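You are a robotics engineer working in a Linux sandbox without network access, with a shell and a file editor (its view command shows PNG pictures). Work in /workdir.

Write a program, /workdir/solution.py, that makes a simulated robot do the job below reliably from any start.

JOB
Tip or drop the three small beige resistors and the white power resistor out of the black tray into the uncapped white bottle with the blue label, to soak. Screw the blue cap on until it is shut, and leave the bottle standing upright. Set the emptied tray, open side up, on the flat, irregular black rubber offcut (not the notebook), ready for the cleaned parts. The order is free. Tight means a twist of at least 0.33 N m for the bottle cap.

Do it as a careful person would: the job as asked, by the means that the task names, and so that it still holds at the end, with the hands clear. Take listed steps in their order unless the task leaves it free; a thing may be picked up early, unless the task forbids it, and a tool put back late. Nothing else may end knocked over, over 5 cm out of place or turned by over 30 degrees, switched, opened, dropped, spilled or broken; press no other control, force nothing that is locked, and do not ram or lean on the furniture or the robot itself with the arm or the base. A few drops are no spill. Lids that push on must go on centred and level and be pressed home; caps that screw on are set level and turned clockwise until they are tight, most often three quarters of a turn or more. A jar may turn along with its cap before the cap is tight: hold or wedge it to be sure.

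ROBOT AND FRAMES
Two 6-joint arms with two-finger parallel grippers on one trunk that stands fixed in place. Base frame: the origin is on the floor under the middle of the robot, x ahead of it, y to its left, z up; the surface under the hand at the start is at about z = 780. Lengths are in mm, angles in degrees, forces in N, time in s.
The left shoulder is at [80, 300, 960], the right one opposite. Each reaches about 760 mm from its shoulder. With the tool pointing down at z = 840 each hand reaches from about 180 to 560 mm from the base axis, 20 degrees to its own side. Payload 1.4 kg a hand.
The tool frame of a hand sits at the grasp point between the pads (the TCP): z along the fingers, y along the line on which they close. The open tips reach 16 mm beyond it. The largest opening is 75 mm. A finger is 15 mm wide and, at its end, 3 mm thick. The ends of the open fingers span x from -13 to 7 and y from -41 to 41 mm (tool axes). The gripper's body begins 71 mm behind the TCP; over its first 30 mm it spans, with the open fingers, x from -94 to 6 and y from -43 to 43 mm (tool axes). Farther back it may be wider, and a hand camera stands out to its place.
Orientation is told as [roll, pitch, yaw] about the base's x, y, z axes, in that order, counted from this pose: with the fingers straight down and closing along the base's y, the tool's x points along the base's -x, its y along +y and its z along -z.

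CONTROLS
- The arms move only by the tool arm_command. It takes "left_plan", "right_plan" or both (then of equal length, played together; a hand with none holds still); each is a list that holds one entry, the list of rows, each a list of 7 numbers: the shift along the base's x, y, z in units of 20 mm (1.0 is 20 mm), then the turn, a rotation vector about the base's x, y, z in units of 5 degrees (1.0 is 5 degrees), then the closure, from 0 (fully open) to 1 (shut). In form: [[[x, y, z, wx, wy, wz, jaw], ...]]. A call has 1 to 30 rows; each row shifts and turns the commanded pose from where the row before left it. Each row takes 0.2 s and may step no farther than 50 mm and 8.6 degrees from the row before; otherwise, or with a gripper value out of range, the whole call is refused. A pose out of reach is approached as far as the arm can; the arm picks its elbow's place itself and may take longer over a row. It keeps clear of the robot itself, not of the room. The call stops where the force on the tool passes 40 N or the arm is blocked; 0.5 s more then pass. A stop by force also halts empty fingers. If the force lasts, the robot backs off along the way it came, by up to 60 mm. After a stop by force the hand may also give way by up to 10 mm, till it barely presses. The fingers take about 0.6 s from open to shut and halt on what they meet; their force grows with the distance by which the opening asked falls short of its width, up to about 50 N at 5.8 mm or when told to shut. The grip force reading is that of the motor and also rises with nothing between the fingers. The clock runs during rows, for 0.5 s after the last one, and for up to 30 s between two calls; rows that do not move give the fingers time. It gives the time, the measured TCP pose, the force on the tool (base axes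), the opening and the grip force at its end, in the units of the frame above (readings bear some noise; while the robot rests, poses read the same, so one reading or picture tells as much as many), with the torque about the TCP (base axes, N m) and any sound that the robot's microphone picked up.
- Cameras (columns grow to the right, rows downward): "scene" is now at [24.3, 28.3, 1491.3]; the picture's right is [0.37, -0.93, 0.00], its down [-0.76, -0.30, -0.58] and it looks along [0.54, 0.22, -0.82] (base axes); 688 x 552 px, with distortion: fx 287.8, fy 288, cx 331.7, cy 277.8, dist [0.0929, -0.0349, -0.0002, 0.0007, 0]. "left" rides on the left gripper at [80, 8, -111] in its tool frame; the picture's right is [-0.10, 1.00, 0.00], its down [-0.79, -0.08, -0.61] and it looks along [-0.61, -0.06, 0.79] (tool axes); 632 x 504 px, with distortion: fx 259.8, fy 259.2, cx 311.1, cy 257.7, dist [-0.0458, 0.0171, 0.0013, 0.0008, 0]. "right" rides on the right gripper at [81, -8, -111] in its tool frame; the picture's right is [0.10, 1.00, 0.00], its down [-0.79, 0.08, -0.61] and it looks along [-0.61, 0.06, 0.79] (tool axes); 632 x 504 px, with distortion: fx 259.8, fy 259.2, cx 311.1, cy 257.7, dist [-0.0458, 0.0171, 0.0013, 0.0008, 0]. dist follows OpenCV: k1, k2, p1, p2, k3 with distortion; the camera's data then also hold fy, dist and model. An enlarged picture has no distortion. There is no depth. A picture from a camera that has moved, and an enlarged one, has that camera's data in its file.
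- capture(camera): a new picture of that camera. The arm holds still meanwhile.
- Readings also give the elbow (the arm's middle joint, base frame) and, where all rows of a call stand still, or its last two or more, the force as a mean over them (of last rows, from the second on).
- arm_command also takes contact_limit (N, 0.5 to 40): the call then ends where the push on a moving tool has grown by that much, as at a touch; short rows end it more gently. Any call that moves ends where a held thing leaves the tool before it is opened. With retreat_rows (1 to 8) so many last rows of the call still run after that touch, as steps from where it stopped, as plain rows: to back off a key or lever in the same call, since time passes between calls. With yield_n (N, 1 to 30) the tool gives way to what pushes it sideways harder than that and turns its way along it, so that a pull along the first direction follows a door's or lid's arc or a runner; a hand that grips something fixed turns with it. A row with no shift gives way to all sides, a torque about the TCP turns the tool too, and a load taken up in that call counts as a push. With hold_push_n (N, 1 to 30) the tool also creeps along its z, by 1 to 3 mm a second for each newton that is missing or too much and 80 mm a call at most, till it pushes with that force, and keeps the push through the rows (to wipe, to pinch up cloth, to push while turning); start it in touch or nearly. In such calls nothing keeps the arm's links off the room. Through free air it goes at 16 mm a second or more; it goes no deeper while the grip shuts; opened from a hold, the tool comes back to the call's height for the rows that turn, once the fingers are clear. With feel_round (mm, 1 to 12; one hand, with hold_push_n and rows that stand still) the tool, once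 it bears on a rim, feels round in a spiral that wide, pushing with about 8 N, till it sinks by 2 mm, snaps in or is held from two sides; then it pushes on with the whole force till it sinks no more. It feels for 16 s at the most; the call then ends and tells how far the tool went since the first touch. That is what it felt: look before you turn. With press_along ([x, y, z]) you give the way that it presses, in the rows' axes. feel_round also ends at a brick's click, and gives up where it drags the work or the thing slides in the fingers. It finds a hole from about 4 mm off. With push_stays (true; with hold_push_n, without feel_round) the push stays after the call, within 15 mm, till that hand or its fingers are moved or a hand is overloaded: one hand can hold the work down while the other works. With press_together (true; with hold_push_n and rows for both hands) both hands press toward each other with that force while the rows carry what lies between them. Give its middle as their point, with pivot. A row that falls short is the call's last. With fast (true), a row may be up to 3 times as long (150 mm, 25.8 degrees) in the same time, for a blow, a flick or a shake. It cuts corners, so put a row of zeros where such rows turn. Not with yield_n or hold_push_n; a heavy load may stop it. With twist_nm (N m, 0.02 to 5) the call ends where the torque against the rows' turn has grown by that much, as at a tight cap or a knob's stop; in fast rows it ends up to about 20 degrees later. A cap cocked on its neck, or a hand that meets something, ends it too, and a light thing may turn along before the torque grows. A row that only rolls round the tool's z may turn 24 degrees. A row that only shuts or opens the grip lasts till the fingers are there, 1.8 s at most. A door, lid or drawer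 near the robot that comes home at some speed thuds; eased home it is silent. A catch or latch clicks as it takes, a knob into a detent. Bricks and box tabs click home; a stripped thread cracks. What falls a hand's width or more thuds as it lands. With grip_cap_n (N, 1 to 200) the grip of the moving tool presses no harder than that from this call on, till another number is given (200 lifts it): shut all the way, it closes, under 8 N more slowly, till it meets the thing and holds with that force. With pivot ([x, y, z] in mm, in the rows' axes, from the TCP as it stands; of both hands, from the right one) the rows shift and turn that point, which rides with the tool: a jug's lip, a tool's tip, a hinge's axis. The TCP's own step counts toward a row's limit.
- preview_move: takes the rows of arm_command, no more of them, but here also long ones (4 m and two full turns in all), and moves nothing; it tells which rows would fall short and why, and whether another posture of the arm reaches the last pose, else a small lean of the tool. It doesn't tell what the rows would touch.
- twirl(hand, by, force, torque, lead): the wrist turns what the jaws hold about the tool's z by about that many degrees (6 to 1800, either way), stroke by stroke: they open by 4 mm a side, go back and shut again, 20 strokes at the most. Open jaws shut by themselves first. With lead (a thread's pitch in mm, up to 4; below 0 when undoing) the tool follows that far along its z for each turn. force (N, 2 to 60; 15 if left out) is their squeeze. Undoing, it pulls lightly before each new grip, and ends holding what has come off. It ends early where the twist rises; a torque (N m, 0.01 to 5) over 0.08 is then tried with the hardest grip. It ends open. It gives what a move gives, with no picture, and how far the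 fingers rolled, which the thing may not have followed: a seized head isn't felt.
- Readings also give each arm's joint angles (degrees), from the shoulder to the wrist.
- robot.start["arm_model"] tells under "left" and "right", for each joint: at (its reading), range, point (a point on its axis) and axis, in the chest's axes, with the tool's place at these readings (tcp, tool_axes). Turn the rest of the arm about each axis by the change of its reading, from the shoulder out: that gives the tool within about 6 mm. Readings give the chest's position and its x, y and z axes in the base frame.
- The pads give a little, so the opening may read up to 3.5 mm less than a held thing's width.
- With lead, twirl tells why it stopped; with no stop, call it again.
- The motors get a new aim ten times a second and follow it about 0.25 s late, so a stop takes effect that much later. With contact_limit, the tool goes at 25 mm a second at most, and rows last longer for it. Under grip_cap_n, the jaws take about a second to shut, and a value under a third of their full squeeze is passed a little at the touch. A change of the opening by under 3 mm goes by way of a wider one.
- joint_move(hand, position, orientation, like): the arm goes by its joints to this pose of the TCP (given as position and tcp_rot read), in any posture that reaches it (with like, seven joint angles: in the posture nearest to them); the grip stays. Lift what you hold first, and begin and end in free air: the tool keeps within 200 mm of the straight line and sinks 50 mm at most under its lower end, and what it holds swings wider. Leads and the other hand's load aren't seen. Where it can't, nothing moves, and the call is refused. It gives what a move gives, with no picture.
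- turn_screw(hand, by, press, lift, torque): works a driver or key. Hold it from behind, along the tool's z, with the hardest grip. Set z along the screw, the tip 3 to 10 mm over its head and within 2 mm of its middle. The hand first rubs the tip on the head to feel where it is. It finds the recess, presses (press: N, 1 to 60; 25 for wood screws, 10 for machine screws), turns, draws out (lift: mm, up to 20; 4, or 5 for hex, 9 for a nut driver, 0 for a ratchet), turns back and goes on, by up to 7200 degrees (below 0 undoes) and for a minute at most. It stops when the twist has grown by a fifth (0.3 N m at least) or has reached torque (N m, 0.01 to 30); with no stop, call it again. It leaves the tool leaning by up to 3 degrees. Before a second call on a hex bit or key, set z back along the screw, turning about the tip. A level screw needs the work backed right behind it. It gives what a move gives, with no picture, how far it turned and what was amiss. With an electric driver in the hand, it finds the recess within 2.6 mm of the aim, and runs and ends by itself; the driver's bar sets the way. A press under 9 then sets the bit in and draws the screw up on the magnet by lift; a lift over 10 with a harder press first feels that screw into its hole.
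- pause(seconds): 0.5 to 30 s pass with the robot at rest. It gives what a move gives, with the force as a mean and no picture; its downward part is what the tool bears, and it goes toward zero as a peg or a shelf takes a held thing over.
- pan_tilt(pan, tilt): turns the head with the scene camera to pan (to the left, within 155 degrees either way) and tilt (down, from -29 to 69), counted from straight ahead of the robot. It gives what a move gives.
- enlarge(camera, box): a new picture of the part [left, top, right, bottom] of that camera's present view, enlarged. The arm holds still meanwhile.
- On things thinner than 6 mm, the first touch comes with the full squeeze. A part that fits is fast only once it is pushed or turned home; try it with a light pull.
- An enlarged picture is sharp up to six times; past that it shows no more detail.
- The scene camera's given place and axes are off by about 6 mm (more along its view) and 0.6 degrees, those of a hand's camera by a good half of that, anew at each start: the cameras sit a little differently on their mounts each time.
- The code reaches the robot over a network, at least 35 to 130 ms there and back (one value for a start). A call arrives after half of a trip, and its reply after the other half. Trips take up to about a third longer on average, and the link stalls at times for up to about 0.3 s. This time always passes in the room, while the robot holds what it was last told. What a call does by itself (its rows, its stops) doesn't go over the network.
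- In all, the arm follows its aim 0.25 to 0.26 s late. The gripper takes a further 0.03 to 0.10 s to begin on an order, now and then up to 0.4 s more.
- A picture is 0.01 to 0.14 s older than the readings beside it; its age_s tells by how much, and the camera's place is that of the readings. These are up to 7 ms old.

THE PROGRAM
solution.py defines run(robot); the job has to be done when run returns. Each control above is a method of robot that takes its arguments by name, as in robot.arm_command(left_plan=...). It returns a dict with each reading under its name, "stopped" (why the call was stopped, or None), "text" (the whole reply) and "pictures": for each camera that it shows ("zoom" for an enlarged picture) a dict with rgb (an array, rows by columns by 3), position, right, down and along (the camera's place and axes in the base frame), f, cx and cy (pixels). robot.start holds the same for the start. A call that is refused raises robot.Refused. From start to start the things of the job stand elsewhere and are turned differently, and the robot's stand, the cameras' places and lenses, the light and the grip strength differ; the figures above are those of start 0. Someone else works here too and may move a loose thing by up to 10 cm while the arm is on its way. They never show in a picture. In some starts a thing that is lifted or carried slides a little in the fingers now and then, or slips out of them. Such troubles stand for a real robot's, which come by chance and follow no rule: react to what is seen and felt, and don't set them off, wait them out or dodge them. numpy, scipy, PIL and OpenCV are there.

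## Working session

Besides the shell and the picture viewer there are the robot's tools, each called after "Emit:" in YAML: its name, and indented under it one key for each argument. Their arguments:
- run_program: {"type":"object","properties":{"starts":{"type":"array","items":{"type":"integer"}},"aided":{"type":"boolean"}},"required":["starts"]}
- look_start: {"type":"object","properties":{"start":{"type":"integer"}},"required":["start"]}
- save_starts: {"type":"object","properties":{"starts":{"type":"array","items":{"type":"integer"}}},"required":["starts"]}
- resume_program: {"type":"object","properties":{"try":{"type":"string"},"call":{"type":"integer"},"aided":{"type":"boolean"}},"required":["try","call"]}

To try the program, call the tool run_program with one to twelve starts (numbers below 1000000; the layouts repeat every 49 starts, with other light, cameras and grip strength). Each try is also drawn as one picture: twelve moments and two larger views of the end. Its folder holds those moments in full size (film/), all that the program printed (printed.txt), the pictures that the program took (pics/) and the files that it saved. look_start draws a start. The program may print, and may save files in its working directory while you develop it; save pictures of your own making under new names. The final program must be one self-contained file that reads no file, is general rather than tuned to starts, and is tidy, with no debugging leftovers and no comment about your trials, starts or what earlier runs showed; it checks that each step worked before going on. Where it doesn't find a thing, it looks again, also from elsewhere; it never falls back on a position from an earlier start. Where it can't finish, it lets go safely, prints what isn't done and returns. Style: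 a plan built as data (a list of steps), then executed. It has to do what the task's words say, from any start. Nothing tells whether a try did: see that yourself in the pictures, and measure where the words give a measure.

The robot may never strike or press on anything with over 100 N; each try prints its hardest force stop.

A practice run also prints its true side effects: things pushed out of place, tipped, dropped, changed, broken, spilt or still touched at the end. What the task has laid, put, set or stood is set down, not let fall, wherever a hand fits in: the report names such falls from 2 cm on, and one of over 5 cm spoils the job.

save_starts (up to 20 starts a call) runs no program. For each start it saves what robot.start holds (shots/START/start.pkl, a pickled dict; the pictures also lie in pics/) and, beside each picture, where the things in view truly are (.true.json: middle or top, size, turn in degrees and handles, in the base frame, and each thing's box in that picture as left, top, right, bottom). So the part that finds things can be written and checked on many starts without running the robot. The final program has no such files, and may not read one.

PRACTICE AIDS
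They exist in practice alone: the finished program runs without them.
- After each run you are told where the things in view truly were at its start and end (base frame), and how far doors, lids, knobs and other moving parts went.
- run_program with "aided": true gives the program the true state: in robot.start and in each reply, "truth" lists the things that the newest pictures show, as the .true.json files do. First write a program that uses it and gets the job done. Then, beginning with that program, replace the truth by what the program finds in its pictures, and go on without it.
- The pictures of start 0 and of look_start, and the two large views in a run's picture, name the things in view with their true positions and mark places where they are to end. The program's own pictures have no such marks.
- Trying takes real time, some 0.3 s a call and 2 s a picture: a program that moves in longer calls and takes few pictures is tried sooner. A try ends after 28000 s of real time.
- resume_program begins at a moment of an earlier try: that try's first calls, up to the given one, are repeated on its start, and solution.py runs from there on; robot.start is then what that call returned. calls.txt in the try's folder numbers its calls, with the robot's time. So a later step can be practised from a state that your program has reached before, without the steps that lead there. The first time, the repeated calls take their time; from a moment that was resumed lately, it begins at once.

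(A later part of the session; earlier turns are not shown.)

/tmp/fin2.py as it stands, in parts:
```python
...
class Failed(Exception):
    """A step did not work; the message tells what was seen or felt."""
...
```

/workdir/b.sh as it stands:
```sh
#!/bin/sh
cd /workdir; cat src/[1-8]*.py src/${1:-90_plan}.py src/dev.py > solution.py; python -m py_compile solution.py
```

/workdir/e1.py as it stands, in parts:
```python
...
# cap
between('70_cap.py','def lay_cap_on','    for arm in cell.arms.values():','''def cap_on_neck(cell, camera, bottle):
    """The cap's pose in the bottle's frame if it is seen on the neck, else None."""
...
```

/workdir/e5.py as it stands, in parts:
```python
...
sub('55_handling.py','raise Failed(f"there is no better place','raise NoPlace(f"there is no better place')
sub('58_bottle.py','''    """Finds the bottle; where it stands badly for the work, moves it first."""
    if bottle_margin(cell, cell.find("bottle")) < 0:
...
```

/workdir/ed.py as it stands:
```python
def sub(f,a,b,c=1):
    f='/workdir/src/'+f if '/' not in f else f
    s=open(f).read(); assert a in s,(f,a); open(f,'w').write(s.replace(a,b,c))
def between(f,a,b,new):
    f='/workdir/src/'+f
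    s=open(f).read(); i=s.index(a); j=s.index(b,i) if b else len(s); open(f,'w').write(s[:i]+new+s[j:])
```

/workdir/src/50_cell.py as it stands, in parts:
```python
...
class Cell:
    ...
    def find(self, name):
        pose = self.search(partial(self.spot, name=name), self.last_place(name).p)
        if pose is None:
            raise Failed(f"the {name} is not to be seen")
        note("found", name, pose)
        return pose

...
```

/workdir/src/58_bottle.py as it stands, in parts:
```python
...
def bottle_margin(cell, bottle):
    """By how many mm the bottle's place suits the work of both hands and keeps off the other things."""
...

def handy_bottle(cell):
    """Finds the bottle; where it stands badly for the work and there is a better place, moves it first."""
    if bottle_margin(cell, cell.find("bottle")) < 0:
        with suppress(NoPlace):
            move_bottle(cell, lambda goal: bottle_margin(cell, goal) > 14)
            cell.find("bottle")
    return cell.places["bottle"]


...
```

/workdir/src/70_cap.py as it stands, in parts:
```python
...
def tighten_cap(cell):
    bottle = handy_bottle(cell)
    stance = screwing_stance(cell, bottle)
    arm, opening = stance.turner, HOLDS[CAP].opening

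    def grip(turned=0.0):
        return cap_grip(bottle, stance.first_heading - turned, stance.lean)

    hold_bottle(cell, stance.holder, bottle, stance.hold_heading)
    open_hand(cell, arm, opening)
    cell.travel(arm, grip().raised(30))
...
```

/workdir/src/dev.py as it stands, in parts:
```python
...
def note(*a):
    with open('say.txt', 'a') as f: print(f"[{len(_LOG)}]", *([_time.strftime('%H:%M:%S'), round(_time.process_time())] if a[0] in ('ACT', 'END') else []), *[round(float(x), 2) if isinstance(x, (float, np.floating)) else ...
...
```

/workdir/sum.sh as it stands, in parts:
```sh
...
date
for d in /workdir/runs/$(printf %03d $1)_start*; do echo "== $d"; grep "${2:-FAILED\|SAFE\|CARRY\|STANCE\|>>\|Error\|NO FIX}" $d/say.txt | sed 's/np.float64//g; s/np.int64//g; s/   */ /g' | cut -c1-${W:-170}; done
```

Emit:
run_program:
  starts: [537,47,519,525,531,543,549,96]
  aided: true

```text
start 537: the program ran to its end; ended at 838 s after 632 calls; force stops 0; side effects: none; picture: runs/038_start537/film.png
truly, at the start (base frame, mm): small resistor middle [557.0, -14.0, 788.0], turned 155.0 degrees; alcohol bottle middle [526.0, 291.0, 852.0], turned -31.0 degrees; small resistor middle [546.0, -37.0, 788.0], turned 155.0 degrees; small resistor middle [525.0, -82.0, 788.0], turned 155.0 degrees; power resistor middle [536.0, -60.0, 789.0], turned 155.0 degrees; screw tray middle [538.0, -55.0, 788.0], turned 155.0 degrees; antistatic rubber offcut middle [505.0, 109.0, 781.0], turned -90.0 degrees; bottle cap middle [570.0, 210.0, 787.0], turned -90.0 degrees; empty antistatic bag middle [550.0, 95.0, 784.0], turned -52.0 degrees; marker pen middle [745.0, 241.0, 789.0], turned 28.0 degrees; nine volt battery middle [760.0,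 -99.0, 804.0], turned -102.0 degrees
truly, at the end (base frame, mm): alcohol bottle middle [500.0, 284.0, 852.0], turned -31.0 degrees; screw tray middle [499.0, 118.0, 793.0], turned 90.0 degrees; antistatic rubber offcut middle [505.0, 108.0, 781.0], turned -90.0 degrees
Done. Both hands felt a twist of at least 0.46 N m on the cap.

start 47: the program ran to its end; ended at 762 s after 579 calls; force stops 0; side effects: none; picture: runs/038_start47/film.png
truly, at the start (base frame, mm): small resistor middle [557.0, -14.0, 788.0], turned 155.0 degrees; alcohol bottle middle [526.0, 291.0, 852.0], turned -31.0 degrees; small resistor middle [546.0, -37.0, 788.0], turned 155.0 degrees; small resistor middle [525.0, -82.0, 788.0], turned 155.0 degrees; power resistor middle [536.0, -60.0, 789.0], turned 155.0 degrees; screw tray middle [538.0, -55.0, 788.0], turned 155.0 degrees; antistatic rubber offcut middle [505.0, 109.0, 781.0], turned -90.0 degrees; bottle cap middle [570.0, 210.0, 787.0], turned -90.0 degrees; empty antistatic bag middle [550.0, 95.0, 784.0], turned -52.0 degrees; marker pen middle [745.0, 241.0, 789.0], turned 28.0 degrees; nine volt battery middle [760.0, -99.0, 804.0], turned -102.0 degrees
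truly, at the end (base frame, mm): alcohol bottle middle [506.0, 280.0, 852.0], turned -31.0 degrees; screw tray middle [495.0, 123.0, 793.0], turned 95.0 degrees; antistatic rubber offcut middle [505.0, 109.0, 781.0], turned -90.0 degrees
truly, parts that move: spray button slides from 0 (shut) to 6 (open) mm: -0 at the start, -0 to -0 on the way, -0 at the end
Done. Both hands felt a twist of at least 0.50 N m on the cap.

start 519: the program ran to its end; ended at 732 s after 561 calls; force stops 0; side effects: none; picture: runs/038_start519/film.png
truly, at the start (base frame, mm): small resistor middle [482.0, -139.0, 788.0], turned -167.0 degrees; alcohol bottle middle [536.0, 261.0, 852.0], turned 5.0 degrees; small resistor middle [487.0, -164.0, 788.0], turned -167.0 degrees; small resistor middle [499.0, -212.0, 788.0], turned -167.0 degrees; power resistor middle [493.0, -188.0, 789.0], turned -167.0 degrees; screw tray middle [492.0, -183.0, 788.0], turned -167.0 degrees; antistatic rubber offcut middle [505.0, -10.0, 781.0], turned -90.0 degrees; bottle cap middle [570.0, 160.0, 787.0], turned -90.0 degrees; empty antistatic bag middle [550.0, -24.0, 784.0], turned -52.0 degrees; nine volt battery middle [760.0, -218.0, 804.0], turned -102.0 degrees; marker pen middle [745.0, 122.0, 789.0], turned 28.0 degrees; notebook middle [820.0, 312.0, 786.0], turned -77.0 degrees
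truly, at the end (base frame, mm): alcohol bottle middle [513.0, 252.0, 852.0], turned 4.0 degrees; screw tray middle [496.0, 1.0, 794.0], turned -90.0 degrees; antistatic rubber offcut middle [505.0, -10.0, 781.0], turned -90.0 degrees
truly, parts that move: spray button slides from 0 (shut) to 6 (open) mm: -0 at the start, -0 to -0 on the way, -0 at the end
Done. Both hands felt a twist of at least 0.49 N m on the cap.

start 525: the program ran to its end; ended at 768 s after 568 calls; force stops 0; side effects: none; picture: runs/038_start525/film.png
truly, at the start (base frame, mm): small resistor middle [505.0, -141.0, 788.0], turned -165.0 degrees; alcohol bottle middle [382.0, 150.0, 852.0], turned 89.0 degrees; small resistor middle [512.0, -165.0, 788.0], turned -165.0 degrees; small resistor middle [525.0, -213.0, 788.0], turned -165.0 degrees; power resistor middle [518.0, -189.0, 789.0], turned -165.0 degrees; screw tray middle [517.0, -184.0, 788.0], turned -165.0 degrees; antistatic rubber offcut middle [405.0, 54.0, 781.0], turned -90.0 degrees; bottle cap middle [470.0, 210.0, 787.0], turned -90.0 degrees; empty antistatic bag middle [450.0, 40.0, 784.0], turned -52.0 degrees; marker pen middle [645.0, 186.0, 789.0], turned 28.0 degrees; nine volt battery middle [660.0, -154.0, 804.0], turned -102.0 degrees; notebook middle [720.0, 376.0, 786.0], turned -77.0 degrees; glass fuse middle [630.0, -550.0, 783.0], turned -20.0 degrees; pliers middle [723.0, 94.0, 788.0], turned 18.0 degrees; lithium cell middle [797.0, -283.0, 794.0], turned -86.0 degrees; lithium cell middle [799.0, -308.0, 794.0], turned -86.0 degrees
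truly, at the end (base frame, mm): alcohol bottle middle [364.0, 168.0, 852.0], turned 77.0 degrees; screw tray middle [395.0, 68.0, 793.0], turned -91.0 degrees; antistatic rubber offcut middle [405.0, 54.0, 781.0], turned -90.0 degrees
truly, parts that move: spray button slides from 0 (shut) to 6 (open) mm: -0 at the start, -0 to -0 on the way, -0 at the end
Done. Both hands felt a twist of at least 0.67 N m on the cap.

start 531: the program ran to its end; ended at 695 s after 517 calls; force stops 0; side effects: none; picture: runs/038_start531/film.png
truly, at the start (base frame, mm): small resistor middle [443.0, -181.0, 788.0], turned -3.0 degrees; alcohol bottle middle [451.0, 262.0, 852.0], turned -105.0 degrees; small resistor middle [444.0, -156.0, 788.0], turned -3.0 degrees; small resistor middle [447.0, -106.0, 788.0], turned -3.0 degrees; power resistor middle [445.0, -131.0, 789.0], turned -3.0 degrees; screw tray middle [445.0, -136.0, 788.0], turned -3.0 degrees; antistatic rubber offcut middle [455.0, 33.0, 781.0], turned -90.0 degrees; bottle cap middle [520.0, 210.0, 787.0], turned -90.0 degrees; blackened fuse middle [670.0, -450.0, 783.0], turned 10.0 degrees; nine volt battery middle [710.0, -175.0, 804.0], turned -102.0 degrees; empty antistatic bag middle [500.0, 19.0, 784.0], turned -52.0 degrees; glass fuse middle [680.0, -550.0, 783.0], turned -20.0 degrees; marker pen middle [695.0, 165.0, 789.0], turned 28.0 degrees; circuit board middle [770.0, -490.0, 787.0], turned -96.0 degrees
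truly, at the end (base frame, mm): alcohol bottle middle [429.0, 273.0, 852.0], turned -106.0 degrees; screw tray middle [446.0, 45.0, 793.0], turned -90.0 degrees; antistatic rubber offcut middle [455.0, 33.0, 781.0], turned -90.0 degrees
truly, parts that move: spray button slides from 0 (shut) to 6 (open) mm: -0 at the start, -0 to -0 on the way, -0 at the end
Done. Both hands felt a twist of at least 0.48 N m on the cap.

start 543: the program ran to its end; ended at 657 s after 497 calls; force stops 0; side effects: none; picture: runs/038_start543/film.png
truly, at the start (base frame, mm): small resistor middle [507.0, -113.0, 788.0], turned -144.0 degrees; alcohol bottle middle [431.0, 299.0, 852.0], turned 26.0 degrees; small resistor middle [522.0, -133.0, 788.0], turned -144.0 degrees; small resistor middle [552.0, -173.0, 788.0], turned -144.0 degrees; power resistor middle [537.0, -153.0, 789.0], turned -144.0 degrees; screw tray middle [534.0, -149.0, 788.0], turned -144.0 degrees; antistatic rubber offcut middle [455.0, 91.0, 781.0], turned -90.0 degrees; bottle cap middle [520.0, 260.0, 787.0], turned -90.0 degrees; empty antistatic bag middle [500.0, 77.0, 784.0], turned -52.0 degrees; marker pen middle [695.0, 223.0, 789.0], turned 28.0 degrees; nine volt battery middle [710.0, -117.0, 804.0], turned -102.0 degrees; notebook middle [770.0, 413.0, 786.0], turned -77.0 degrees; circuit board middle [770.0, -440.0, 787.0], turned -96.0 degrees; pliers middle [773.0, 131.0, 788.0], turned 18.0 degrees
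truly, at the end (base frame, mm): alcohol bottle middle [407.0, 289.0, 852.0], turned 25.0 degrees; screw tray middle [444.0, 102.0, 793.0], turned -90.0 degrees; antistatic rubber offcut middle [455.0, 91.0, 781.0], turned -90.0 degrees
truly, parts that move: spray button slides from 0 (shut) to 6 (open) mm: -0 at the start, -0 to -0 on the way, -0 at the end
Done. Both hands felt a twist of at least 0.49 N m on the cap.

start 549: the program ran to its end; ended at 719 s after 568 calls; force stops 0; side effects: none; picture: runs/038_start549/film.png
truly, at the start (base frame, mm): small resistor middle [198.0, -396.0, 788.0], turned -82.0 degrees; alcohol bottle middle [513.0, -100.0, 852.0], turned -2.0 degrees; small resistor middle [223.0, -392.0, 788.0], turned -82.0 degrees; small resistor middle [272.0, -385.0, 788.0], turned -82.0 degrees; power resistor middle [247.0, -389.0, 789.0], turned -82.0 degrees; screw tray middle [243.0, -390.0, 788.0], turned -82.0 degrees; antistatic rubber offcut middle [350.0, -222.0, 781.0], turned -135.0 degrees; empty antistatic bag middle [372.0, -265.0, 784.0], turned -97.0 degrees; bottle cap middle [481.0, -184.0, 787.0], turned -135.0 degrees; marker pen middle [613.0, -299.0, 789.0], turned -17.0 degrees; cross screwdriver middle [525.0, -508.0, 795.0], turned -73.0 degrees; nine volt battery middle [383.0, -550.0, 804.0], turned -147.0 degrees; insulating tape middle [574.0, -670.0, 789.0], turned -135.0 degrees; notebook middle [800.0, -218.0, 786.0], turned -122.0 degrees
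truly, at the end (base frame, mm): small resistor middle [505.0, -93.0, 788.0], turned -51.0 degrees; alcohol bottle middle [491.0, -98.0, 852.0], turned -3.0 degrees; small resistor middle [480.0, -82.0, 790.0], turned 38.0 degrees; small resistor middle [493.0, -93.0, 796.0], turned -24.0 degrees; power resistor middle [490.0, -111.0, 813.0], turned -93.0 degrees; screw tray middle [352.0, -203.0, 793.0], turned -134.0 degrees; antistatic rubber offcut middle [350.0, -222.0, 781.0], turned -135.0 degrees; circuit board middle [163.0, -856.0, 787.0], turned -141.0 degrees
truly, parts that move: spray button slides from 0 (shut) to 6 (open) mm: -0 at the start, -0 to -0 on the way, -0 at the end
Done. Both hands felt a twist of at least 0.49 N m on the cap.

start 96: the program ran to its end; ended at 776 s after 569 calls; force stops 0; side effects: none; picture: runs/038_start96/film.png
truly, at the start (base frame, mm): small resistor middle [557.0, -14.0, 788.0], turned 155.0 degrees; alcohol bottle middle [526.0, 291.0, 852.0], turned -31.0 degrees; small resistor middle [546.0, -37.0, 788.0], turned 155.0 degrees; small resistor middle [525.0, -82.0, 788.0], turned 155.0 degrees; power resistor middle [536.0, -60.0, 789.0], turned 155.0 degrees; screw tray middle [538.0, -55.0, 788.0], turned 155.0 degrees; antistatic rubber offcut middle [505.0, 109.0, 781.0], turned -90.0 degrees; bottle cap middle [570.0, 210.0, 787.0], turned -90.0 degrees; empty antistatic bag middle [550.0, 95.0, 784.0], turned -52.0 degrees; marker pen middle [745.0, 241.0, 789.0], turned 28.0 degrees; nine volt battery middle [760.0, -99.0, 804.0], turned -102.0 degrees
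truly, at the end (base frame, mm): alcohol bottle middle [504.0, 282.0, 852.0], turned -31.0 degrees; screw tray middle [497.0, 122.0, 793.0], turned 90.0 degrees; antistatic rubber offcut middle [505.0, 109.0, 781.0], turned -90.0 degrees
Done. Both hands felt a twist of at least 0.48 N m on the cap.
```

```bash
cd /workdir && for s in 537 47 519 525 531 543 549 96; do echo "== $s"; grep STANCE runs/038_start$s/say.txt | sed 's/np\.[a-z0-9]*//g'; sed -n '/ACT.*leave the bottle/,$p' runs/038_start$s/say.txt | grep -E "CARRY|examine (left|right)|gripped|in hand|TRUTH|AGAIN|>>|NO FIX|route" | cut -c1-150; done | head -120
```

```text
== 537
[455] STANCE 2.44 ('right', (99.73824992351419), 25, (350))
[600] CARRY bottle left <[ -7.2   0.  101.5] x[-0.87, 0.0, -0.5] z[0.5, 0.0, -0.87]> <[490.8 273.1 780. ] x[1.0, 0.0, 0.0] z[0.0, 0.0, 1.0]>
[601]    route left 5 -3.0 [ 5.7 15.8 95.2 44.  94.1  3. ]
[605]    examine left bottle [ 0.2 -0.5 -0.5 -0.1 -0.2  0. ] 0.86
[610]    examine left bottle [ 0.2 -0.2 -0.3 -0.  -0.  -0. ] 0.9
[615] gripped bottle 61.0 35.5 [ 0.4  0.2  2.7 -0.1 -0.3  0. ]
[618]    TRUTH [('alcohol', [464.0, 272.0, 867.0], -31.0, 0), ('bottle ', [464.0, 272.0, 935.0], -8.0, 0)]
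[619]    in hand 61.0 [40.8  0.  91.1] [-1.4  0.   1.5 -0.  -0.6  0. ] 0.89
[623]    in hand 61.0 [42.4 -0.  90.6] [ 1.6 -0.1 -0.5  0.   1.1 -0. ] 0.9
[624]    TRUTH [('alcohol', [501.0, 282.0, 864.0], -31.0, 0), ('bottle ', [501.0, 282.0, 933.0], -8.0, 0)]
[629]    TRUTH [('alcohol', [500.0, 284.0, 852.0], -31.0, 0), ('bottle ', [500.0, 284.0, 921.0], -8.0, 0), ('empty a', [556.0, 87.0, 784.0], -48.0, 0)
[629]    route left 0 -10.57 [ 3.4  0.  85.  60.  90.   0. ]
== 47
[413] STANCE 5.18 ('right', (105.58178654659797), 45, (350))
[546] CARRY bottle left <[ -7.2   0.  101.5] x[-0.87, 0.0, -0.5] z[0.5, 0.0, -0.87]> <[505.8 282.7 780. ] x[1.0, 0.0, 0.0] z[0.0, 0.0, 1.0]>
[547]    route left 3 -1.29 [ 9.  16.7 95.1 43.  95.1  6. ]
[551]    examine left bottle [-0.7  1.   1.9  0.1 -0.3  0. ] 0.83
[556]    examine left bottle [ 0.1  0.4  0.1  0.1 -0.2  0. ] 0.88
[563] gripped bottle 60.9 36.6 [ 1.  -0.  -0.4  0.3 -0.3  0.4]
[566]    TRUTH [('alcohol', [467.0, 245.0, 867.0], -31.0, 0), ('bottle ', [467.0, 244.0, 935.0], -38.0, 0)]
[567]    in hand 60.9 [44.5  0.7 92.7] [ 1.1  0.7  0.2 -0.   0.9 -0. ] 0.89
[571]    in hand 60.9 [44.5  0.7 92.8] [ 0.1  0.   0.1 -0.   0.1 -0. ] 0.89
[572]    TRUTH [('alcohol', [503.0, 279.0, 864.0], -31.0, 0), ('bottle ', [503.0, 279.0, 932.0], -38.0, 0)]
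[576]    TRUTH [('alcohol', [506.0, 280.0, 852.0], -31.0, 0), ('bottle ', [506.0, 280.0, 921.0], -38.0, 0), ('empty a', [550.0, 95.0, 784.0], -52.0, 0
[576]    route left 0 -9.72 [ 2.9  0.  85.  60.  90.   0. ]
== 519
[384] STANCE 3.91 ('right', (97.56052753435583), 25, (350))
[530] CARRY bottle left <[ -7.2   0.  101.5] x[-0.87, 0.0, -0.5] z[0.5, 0.0, -0.87]> <[498.2 255.9 780. ] x[1.0, 0.0, 0.0] z[0.0, 0.0, 1.0]>
[531]    route left 3 -0.35 [ 8.2 16.1 95.  38.8 92.7 11.5]
[535]    examine left bottle [-1.  -0.2  1.5  0.  -0.2  0. ] 0.87
[539]    examine left bottle [ 0.3  0.3 -0.3 -0.  -0.1 -0. ] 0.89
[545] gripped bottle 61.0 32.1 [-0.   0.1 -0.1  0.4  0.   0. ]
[548]    TRUTH [('alcohol', [484.0, 240.0, 865.0], 4.0, 1), ('bottle ', [484.0, 240.0, 933.0], -7.0, 1)]
[549]    in hand 61.0 [45.6  0.4 91.4] [ 0.9  0.4 -0.2  0.1  1.  -0. ] 0.87
[553]    in hand 61.0 [45.7  0.4 91.4] [ 0.1 -0.   0.   0.   0.1  0. ] 0.85
[553]    TRUTH [('alcohol', [514.0, 250.0, 866.0], 4.0, 1), ('bottle ', [513.0, 250.0, 934.0], -7.0, 1)]
[558]    TRUTH [('alcohol', [513.0, 252.0, 852.0], 4.0, 0), ('bottle ', [513.0, 252.0, 921.0], -7.0, 0), ('empty a', [550.0, -24.0, 784.0], -52.0, 0)]
[558]    route left 0 -6.44 [ 5.6  0.  85.  60.  90.   0. ]
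== 525
[385] STANCE 10.59 ('right', (103.6665433043704), 35, (330))
[538] CARRY bottle left <[ -7.2   0.  101.5] x[-0.87, 0.0, -0.5] z[0.5, 0.0, -0.87]> <[360.1 160.3 780. ] x[1.0, 0.0, 0.0] z[0.0, 0.0, 1.0]>
[539]    route left 2 -1.18 [ 23.1  -6.4 118.8  39.6 101.9  22. ]
[543]    examine left bottle [-0.9 -0.7  0.9 -0.1 -0.3  0. ] 0.89
[547]    examine left bottle [ 0.  -0.2  0.1 -0.  -0.1 -0. ] 0.83
[551] gripped bottle 60.3 37.2 [ 0.6 -0.4  1.9 -0.2 -0.1  0. ]
[553]    TRUTH [('alcohol', [359.0, 193.0, 865.0], 77.0, 1), ('bottle ', [360.0, 192.0, 933.0], 47.0, 1)]
[554]    in hand 60.3 [42.6 -0.6 91.2] [-0.2 -0.6  0.9  0.1  0.1 -0.1] 0.77
[558]    in hand 60.3 [42.6 -0.9 90.9] [ 0.  -0.3 -0.3  0.1 -0.1 -0.1] 0.76
[560]    TRUTH [('alcohol', [363.0, 168.0, 867.0], 77.0, 1), ('bottle ', [364.0, 167.0, 935.0], 48.0, 1)]
[564]    TRUTH [('alcohol', [364.0, 168.0, 852.0], 77.0, 0), ('bottle ', [364.0, 168.0, 921.0], 48.0, 0), ('empty a', [450.0, 40.0, 784.0], -52.0, 0)]
[564]    route left 0 -3.0 [28.1  0.  85.  60.  90.   0. ]
== 531
[378] STANCE 9.93 ('right', (110.10993449820802), 35, (340))
== 543
[362] STANCE 8.82 ('right', (112.01262441589597), 45, (350))
== 549
[390] STANCE 9.08 ('left', (-94.04961558830136), 45, (100))
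[536] CARRY bottle right <[ -7.2   0.  101.5] x[-0.87, 0.0, -0.5] z[0.5, 0.0, -0.87]> <[486.3 -97.4 780. ] x[1.0, 0.0, 0.0] z[0.0, 0.0, 1.0]>
[537]    route right 9 -3.0 [ 33.7  25.3  80.9  45.8 103.8  32.3]
[542]    examine right bottle [-1.2 -0.1  1.2 -0.  -0.1  0. ] 0.92
[546]    examine right bottle [ 0.4  0.1 -0.6 -0.  -0.1 -0. ] 0.87
[550] gripped bottle 60.6 37.2 [ 0.   0.5  1.3 -0.1 -0.   0.4]
[553]    TRUTH [('alcohol', [461.0, -64.0, 864.0], -3.0, 1), ('bottle ', [462.0, -64.0, 933.0], -13.0, 1)]
[554]    in hand 60.6 [43.5 -0.2 90.5] [-0.2 -0.2  0.2 -0.1 -0.2  0. ] 0.81
[558]    in hand 60.6 [45.1 -0.3 90.3] [ 1.5 -0.  -0.3  0.   1.  -0.1] 0.83
[559]    TRUTH [('alcohol', [488.0, -98.0, 864.0], -3.0, 0), ('bottle ', [489.0, -98.0, 933.0], -13.0, 0)]
[564]    TRUTH [('alcohol', [491.0, -98.0, 852.0], -3.0, 0), ('bottle ', [491.0, -98.0, 921.0], -13.0, 0), ('empty a', [372.0, -265.0, 784.0], -97.0, 
[564]    route right 0 -3.0 [27.7  0.  85.  60.  90.   0. ]
== 96
[405] STANCE 4.18 ('right', (100.50831894962558), 25, (350))
[540] CARRY bottle left <[ -7.2   0.  101.5] x[-0.87, 0.0, -0.5] z[0.5, 0.0, -0.87]> <[492.  286.6 780. ] x[1.0, 0.0, 0.0] z[0.0, 0.0, 1.0]>
[541]    route left 5 -3.0 [ 7.4 13.5 98.9 42.4 94.5  4.5]
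[545]    examine left bottle [-1.5 -0.2  1.9 -0.  -0.2  0. ] 0.86
[549]    examine left bottle [-0.1  0.7  0.3  0.  -0.1 -0. ] 0.9
[552] gripped bottle 60.8 38.0 [ 1.5  0.2  0.2  0.  -0.2 -0.1]
[554]    TRUTH [('alcohol', [450.0, 258.0, 867.0], -31.0, 1), ('bottle ', [451.0, 258.0, 935.0], -8.0, 1)]
[555]    in hand 60.8 [42.7  0.  93.1] [-0.1  0.   0.9  0.  -0.   0. ] 0.85
[559]    in hand 60.8 [44.3 -0.1 92.4] [ 1.6 -0.1 -0.7  0.1  1.  -0. ] 0.86
[561]    TRUTH [('alcohol', [503.0, 281.0, 866.0], -31.0, 0), ('bottle ', [502.0, 282.0, 934.0], -8.0, 0)]
[566]    TRUTH [('alcohol', [504.0, 282.0, 852.0], -31.0, 0), ('bottle ', [504.0, 282.0, 921.0], -8.0, 0), ('empty a', [550.0, 95.0, 784.0], -52.0, 0)
[566]    route left 0 -14.5 [ 3.1  0.  85.  60.  90.   0. ]
```

```bash
cd /workdir && python - <<'EOF'
from ed import *
sub('58_bottle.py','''def handy_bottle(cell):''','''def handy_bottle(cell, least_margin=0.0):''')
sub('58_bottle.py','''cell.find("bottle")) < 0:''','''cell.find("bottle")) < least_margin:''')
sub('58_bottle.py','''bottle_margin(cell, goal) > 14)''','''bottle_margin(cell, goal) > least_margin + 14)''')
sub('70_cap.py','''    bottle = handy_bottle(cell)
    stance''','''    bottle = handy_bottle(cell, 20 if cell.setbacks else 0)
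    stance''')
EOF
cp src/dev.py /tmp/dev_clean.py; cat >> src/dev.py <<'EOF'
_st, _N = screwing_stance, []
def screwing_stance(cell, bottle):
    _N.append(1)
    note('MARGIN', bottle_margin(cell, bottle))
    if len(_N) == 1: raise Failed('forced')
    return _st(cell, bottle)
EOF
./b.sh
```

```text
(no output)
```

Emit:
run_program:
  starts: [537,519,549,513]
  aided: true

```text
start 537: the program ran to its end; ended at 863 s after 664 calls; force stops 0; side effects: none; picture: runs/039_start537/film.png
truly, at the start (base frame, mm): small resistor middle [557.0, -14.0, 788.0], turned 155.0 degrees; alcohol bottle middle [526.0, 291.0, 852.0], turned -31.0 degrees; small resistor middle [546.0, -37.0, 788.0], turned 155.0 degrees; small resistor middle [525.0, -82.0, 788.0], turned 155.0 degrees; power resistor middle [536.0, -60.0, 789.0], turned 155.0 degrees; screw tray middle [538.0, -55.0, 788.0], turned 155.0 degrees; antistatic rubber offcut middle [505.0, 109.0, 781.0], turned -90.0 degrees; bottle cap middle [570.0, 210.0, 787.0], turned -90.0 degrees; empty antistatic bag middle [550.0, 95.0, 784.0], turned -52.0 degrees; marker pen middle [745.0, 241.0, 789.0], turned 28.0 degrees; nine volt battery middle [760.0, -99.0, 804.0], turned -102.0 degrees
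truly, at the end (base frame, mm): alcohol bottle middle [500.0, 283.0, 852.0], turned -31.0 degrees; screw tray middle [497.0, 122.0, 793.0], turned 90.0 degrees; antistatic rubber offcut middle [505.0, 109.0, 781.0], turned -90.0 degrees
Trying to screw the cap tight: forced.
Done. Both hands felt a twist of at least 0.47 N m on the cap.

start 519: the program ran to its end; ended at 778 s after 581 calls; force stops 0; side effects: none; picture: runs/039_start519/film.png
truly, at the start (base frame, mm): small resistor middle [482.0, -139.0, 788.0], turned -167.0 degrees; alcohol bottle middle [536.0, 261.0, 852.0], turned 5.0 degrees; small resistor middle [487.0, -164.0, 788.0], turned -167.0 degrees; small resistor middle [499.0, -212.0, 788.0], turned -167.0 degrees; power resistor middle [493.0, -188.0, 789.0], turned -167.0 degrees; screw tray middle [492.0, -183.0, 788.0], turned -167.0 degrees; antistatic rubber offcut middle [505.0, -10.0, 781.0], turned -90.0 degrees; bottle cap middle [570.0, 160.0, 787.0], turned -90.0 degrees; empty antistatic bag middle [550.0, -24.0, 784.0], turned -52.0 degrees; nine volt battery middle [760.0, -218.0, 804.0], turned -102.0 degrees; marker pen middle [745.0, 122.0, 789.0], turned 28.0 degrees; notebook middle [820.0, 312.0, 786.0], turned -77.0 degrees
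truly, at the end (base frame, mm): alcohol bottle middle [513.0, 250.0, 852.0], turned 5.0 degrees; screw tray middle [495.0, 1.0, 793.0], turned -90.0 degrees; antistatic rubber offcut middle [505.0, -10.0, 781.0], turned -90.0 degrees
truly, parts that move: spray button slides from 0 (shut) to 6 (open) mm: -0 at the start, -0 to -0 on the way, -0 at the end
Trying to drop the resistors into the bottle: the small resistor is no longer seen where it was.
Trying to screw the cap tight: forced.
Done. Both hands felt a twist of at least 0.50 N m on the cap.

start 549: the program ran to its end; ended at 720 s after 567 calls; force stops 0; side effects: none; picture: runs/039_start549/film.png
truly, at the start (base frame, mm): small resistor middle [198.0, -396.0, 788.0], turned -82.0 degrees; alcohol bottle middle [513.0, -100.0, 852.0], turned -2.0 degrees; small resistor middle [223.0, -392.0, 788.0], turned -82.0 degrees; small resistor middle [272.0, -385.0, 788.0], turned -82.0 degrees; power resistor middle [247.0, -389.0, 789.0], turned -82.0 degrees; screw tray middle [243.0, -390.0, 788.0], turned -82.0 degrees; antistatic rubber offcut middle [350.0, -222.0, 781.0], turned -135.0 degrees; empty antistatic bag middle [372.0, -265.0, 784.0], turned -97.0 degrees; bottle cap middle [481.0, -184.0, 787.0], turned -135.0 degrees; marker pen middle [613.0, -299.0, 789.0], turned -17.0 degrees; cross screwdriver middle [525.0, -508.0, 795.0], turned -73.0 degrees; nine volt battery middle [383.0, -550.0, 804.0], turned -147.0 degrees; insulating tape middle [574.0, -670.0, 789.0], turned -135.0 degrees; notebook middle [800.0, -218.0, 786.0], turned -122.0 degrees
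truly, at the end (base frame, mm): small resistor middle [511.0, -93.0, 788.0], turned -106.0 degrees; alcohol bottle middle [499.0, -88.0, 852.0], turned -2.0 degrees; small resistor middle [498.0, -94.0, 788.0], turned -116.0 degrees; small resistor middle [504.0, -99.0, 797.0], turned -109.0 degrees; power resistor middle [485.0, -83.0, 814.0], turned 168.0 degrees; screw tray middle [352.0, -206.0, 793.0], turned -135.0 degrees; antistatic rubber offcut middle [350.0, -222.0, 781.0], turned -135.0 degrees; circuit board middle [163.0, -856.0, 787.0], turned -141.0 degrees
truly, parts that move: spray button slides from 0 (shut) to 6 (open) mm: -0 at the start, -0 to -0 on the way, -0 at the end
Trying to screw the cap tight: forced.
Done. Both hands felt a twist of at least 0.51 N m on the cap.

start 513: the program ran to its end; ended at 652 s after 497 calls; force stops 0; side effects: none; picture: runs/039_start513/film.png
truly, at the start (base frame, mm): small resistor middle [221.0, -418.0, 788.0], turned -165.0 degrees; alcohol bottle middle [419.0, -26.0, 852.0], turned 16.0 degrees; screw tray middle [232.0, -461.0, 788.0], turned -165.0 degrees; antistatic rubber offcut middle [303.0, -269.0, 781.0], turned -135.0 degrees; empty antistatic bag middle [325.0, -311.0, 784.0], turned -97.0 degrees; bottle cap middle [481.0, -184.0, 787.0], turned -135.0 degrees; marker pen middle [566.0, -346.0, 789.0], turned -17.0 degrees; pliers middle [557.0, -466.0, 788.0], turned -27.0 degrees; cross screwdriver middle [478.0, -554.0, 795.0], turned -73.0 degrees; notebook middle [754.0, -264.0, 786.0], turned -122.0 degrees
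truly, at the end (base frame, mm): alcohol bottle middle [430.0, -57.0, 852.0], turned 15.0 degrees; screw tray middle [302.0, -256.0, 794.0], turned -135.0 degrees; antistatic rubber offcut middle [303.0, -269.0, 781.0], turned -135.0 degrees
truly, parts that move: spray button slides from 0 (shut) to 6 (open) mm: -0 at the start, -0 to -0 on the way, -0 at the end
Trying to screw the cap tight: forced.
Done. Both hands felt a twist of at least 0.50 N m on the cap.
```

```bash
cd /workdir && for s in 537 519 549 513; do echo "== $s"; grep -E "MARGIN|STANCE|CARRY bottle" runs/039_start$s/say.txt | sed 's/np\.[a-z0-9]*//g' | cut -c1-120; done; cp /tmp/dev_clean.py src/dev.py; python strip.py solution.py && python lint.py solution.py; wc -l solution.py; md5sum solution.py; diff old/solution_final2.py solution.py; cp solution.py old/solution_final3.py; rm -rf old/src_final3; cp -r src old/src_final3
```

```text
== 537
[74] CARRY bottle left <[ -6.5   3.7 146. ] x[-0.75, 0.43, -0.5] z[0.43, -0.25, -0.87]> <[455.7 257.5 780. ] x[1.0, 0.0,
[472] MARGIN 15.57
[478] MARGIN 15.59
[478] STANCE 3.16 ('right', (99.7667891297043), 25, (350))
[629] CARRY bottle left <[ -7.2   0.  101.5] x[-0.87, 0.0, -0.5] z[0.5, 0.0, -0.87]> <[491.  272.8 780. ] x[1.0, 0.0, 0.
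== 519
[74] CARRY bottle left <[ -5.3  -5.3 146. ] x[-0.61, -0.61, -0.5] z[0.35, 0.35, -0.87]> <[474.  241.2 780. ] x[1.0, 0.0,
[373] MARGIN 17.43
[379] CARRY bottle left <[ -3.6   6.2 101.5] x[-0.43, 0.75, -0.5] z[0.25, -0.43, -0.87]> <[463.4 229.7 780. ] x[1.0, 0.0
[410] MARGIN 35.1
[410] STANCE 5.84 ('right', (97.7402229196112), 35, (340))
[551] CARRY bottle left <[ -7.2   0.  101.5] x[-0.87, 0.0, -0.5] z[0.5, 0.0, -0.87]> <[498.9 254.6 780. ] x[1.0, 0.0, 0.
== 549
[73] CARRY bottle right <[ -5.3  -5.3 146. ] x[-0.61, -0.61, -0.5] z[0.35, 0.35, -0.87]> <[463.8 -62.4 780. ] x[1.0, 0.0
[387] MARGIN 21.41
[392] MARGIN 21.41
[392] STANCE 9.22 ('left', (-94.3739171520543), 35, (100))
[533] CARRY bottle right <[ -7.2   0.  101.5] x[-0.87, 0.0, -0.5] z[0.5, 0.0, -0.87]> <[493.7 -87.5 780. ] x[1.0, 0.0, 0
== 513
[315] MARGIN 11.88
[321] CARRY bottle left <[ -6.2   3.6 101.5] x[-0.75, 0.43, -0.5] z[0.43, -0.25, -0.87]> <[434.9 -41.1 780. ] x[1.0, 0.0
[358] MARGIN 33.96
[358] STANCE 6.43 ('left', (-87.35176713314019), 45, (100))
2151 lines; longest 120 ; over 120: 0
unused def run 2128
unused local edges eye 622
undefined set()
2151 solution.py
8054467c1fb91afd5d2dea7b19074c2c  solution.py
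1254a1255,1256
>         if fixed and len(arm.errors.samples) > 5 and np.linalg.norm(view.pose.way_to(fixed.pose)[3:]) > 3:
>             fixed = None  # an arm that is well known can't be turned that far off
1466c1468
<     CAPPED_BOTTLE: Hold(round_grips(Bottle.HEIGHT - 4, (15, 30, 45, 55), 9.0), 2 * CAP_RADIUS, 46, 18, 40, 14),
---
>     CAPPED_BOTTLE: Hold(round_grips(94, (30, 45, 55), 9.0), 2 * Bottle.RADIUS, FULL_OPENING, 36, 40, 14),
1529c1531
<     arm.way_out = hold.opening, 40 * UP
---
>     arm.way_out = hold.opening, max(40, 2 * hold.depth) * UP
1690c1692
< def handy_bottle(cell):
---
> def handy_bottle(cell, least_margin=0.0):
1692c1694
<     if bottle_margin(cell, cell.find("bottle")) < 0:
---
>     if bottle_margin(cell, cell.find("bottle")) < least_margin:
1694c1696
<             move_bottle(cell, lambda goal: bottle_margin(cell, goal) > 14)
---
>             move_bottle(cell, lambda goal: bottle_margin(cell, goal) > least_margin + 14)
1963,1964c1965,1966
<     """Which hand holds the bottle and which turns the cap, and from where, so that they keep clear of each other."""
<     best, most, headings = None, 0.0, np.arange(0, 360, 10)
---
>     """Which hand holds the bottle and which turns the cap: the holder keeps out of the other's way and its sight."""
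>     choices, headings = [], np.arange(0, 360, 10)
1973c1975,1977
<             margin = np.minimum(np.minimum(slack, holder.slack(hold, body_grip(bottle, heading, 80))) - 4, room + 2)
---
>             reach = np.minimum(slack, holder.slack(hold, body_grip(bottle, heading, 80)))
>             opposed = abs((headings - heading + 180) % 360 - 180)
>             margin = np.min([reach - 4, room + 2, (opposed - 98) / 2], 0)
1975,1977c1979,1981
<             if margin.max() > most:
<                 best, most = Stance(holder, heading, turner, lean, headings[margin.argmax()]), margin.max()
<     if best is None:
---
>             if margin.max() > 0:
>                 choices.append((2 * margin.max(), holder, heading, turner, lean, headings[margin.argmax()]))
>     if not choices:
1979c1983
<     return best
---
>     return Stance(*cell.choose(choices))
2011c2015
<     bottle = handy_bottle(cell)
---
>     bottle = handy_bottle(cell, 20 if cell.setbacks else 0)
```

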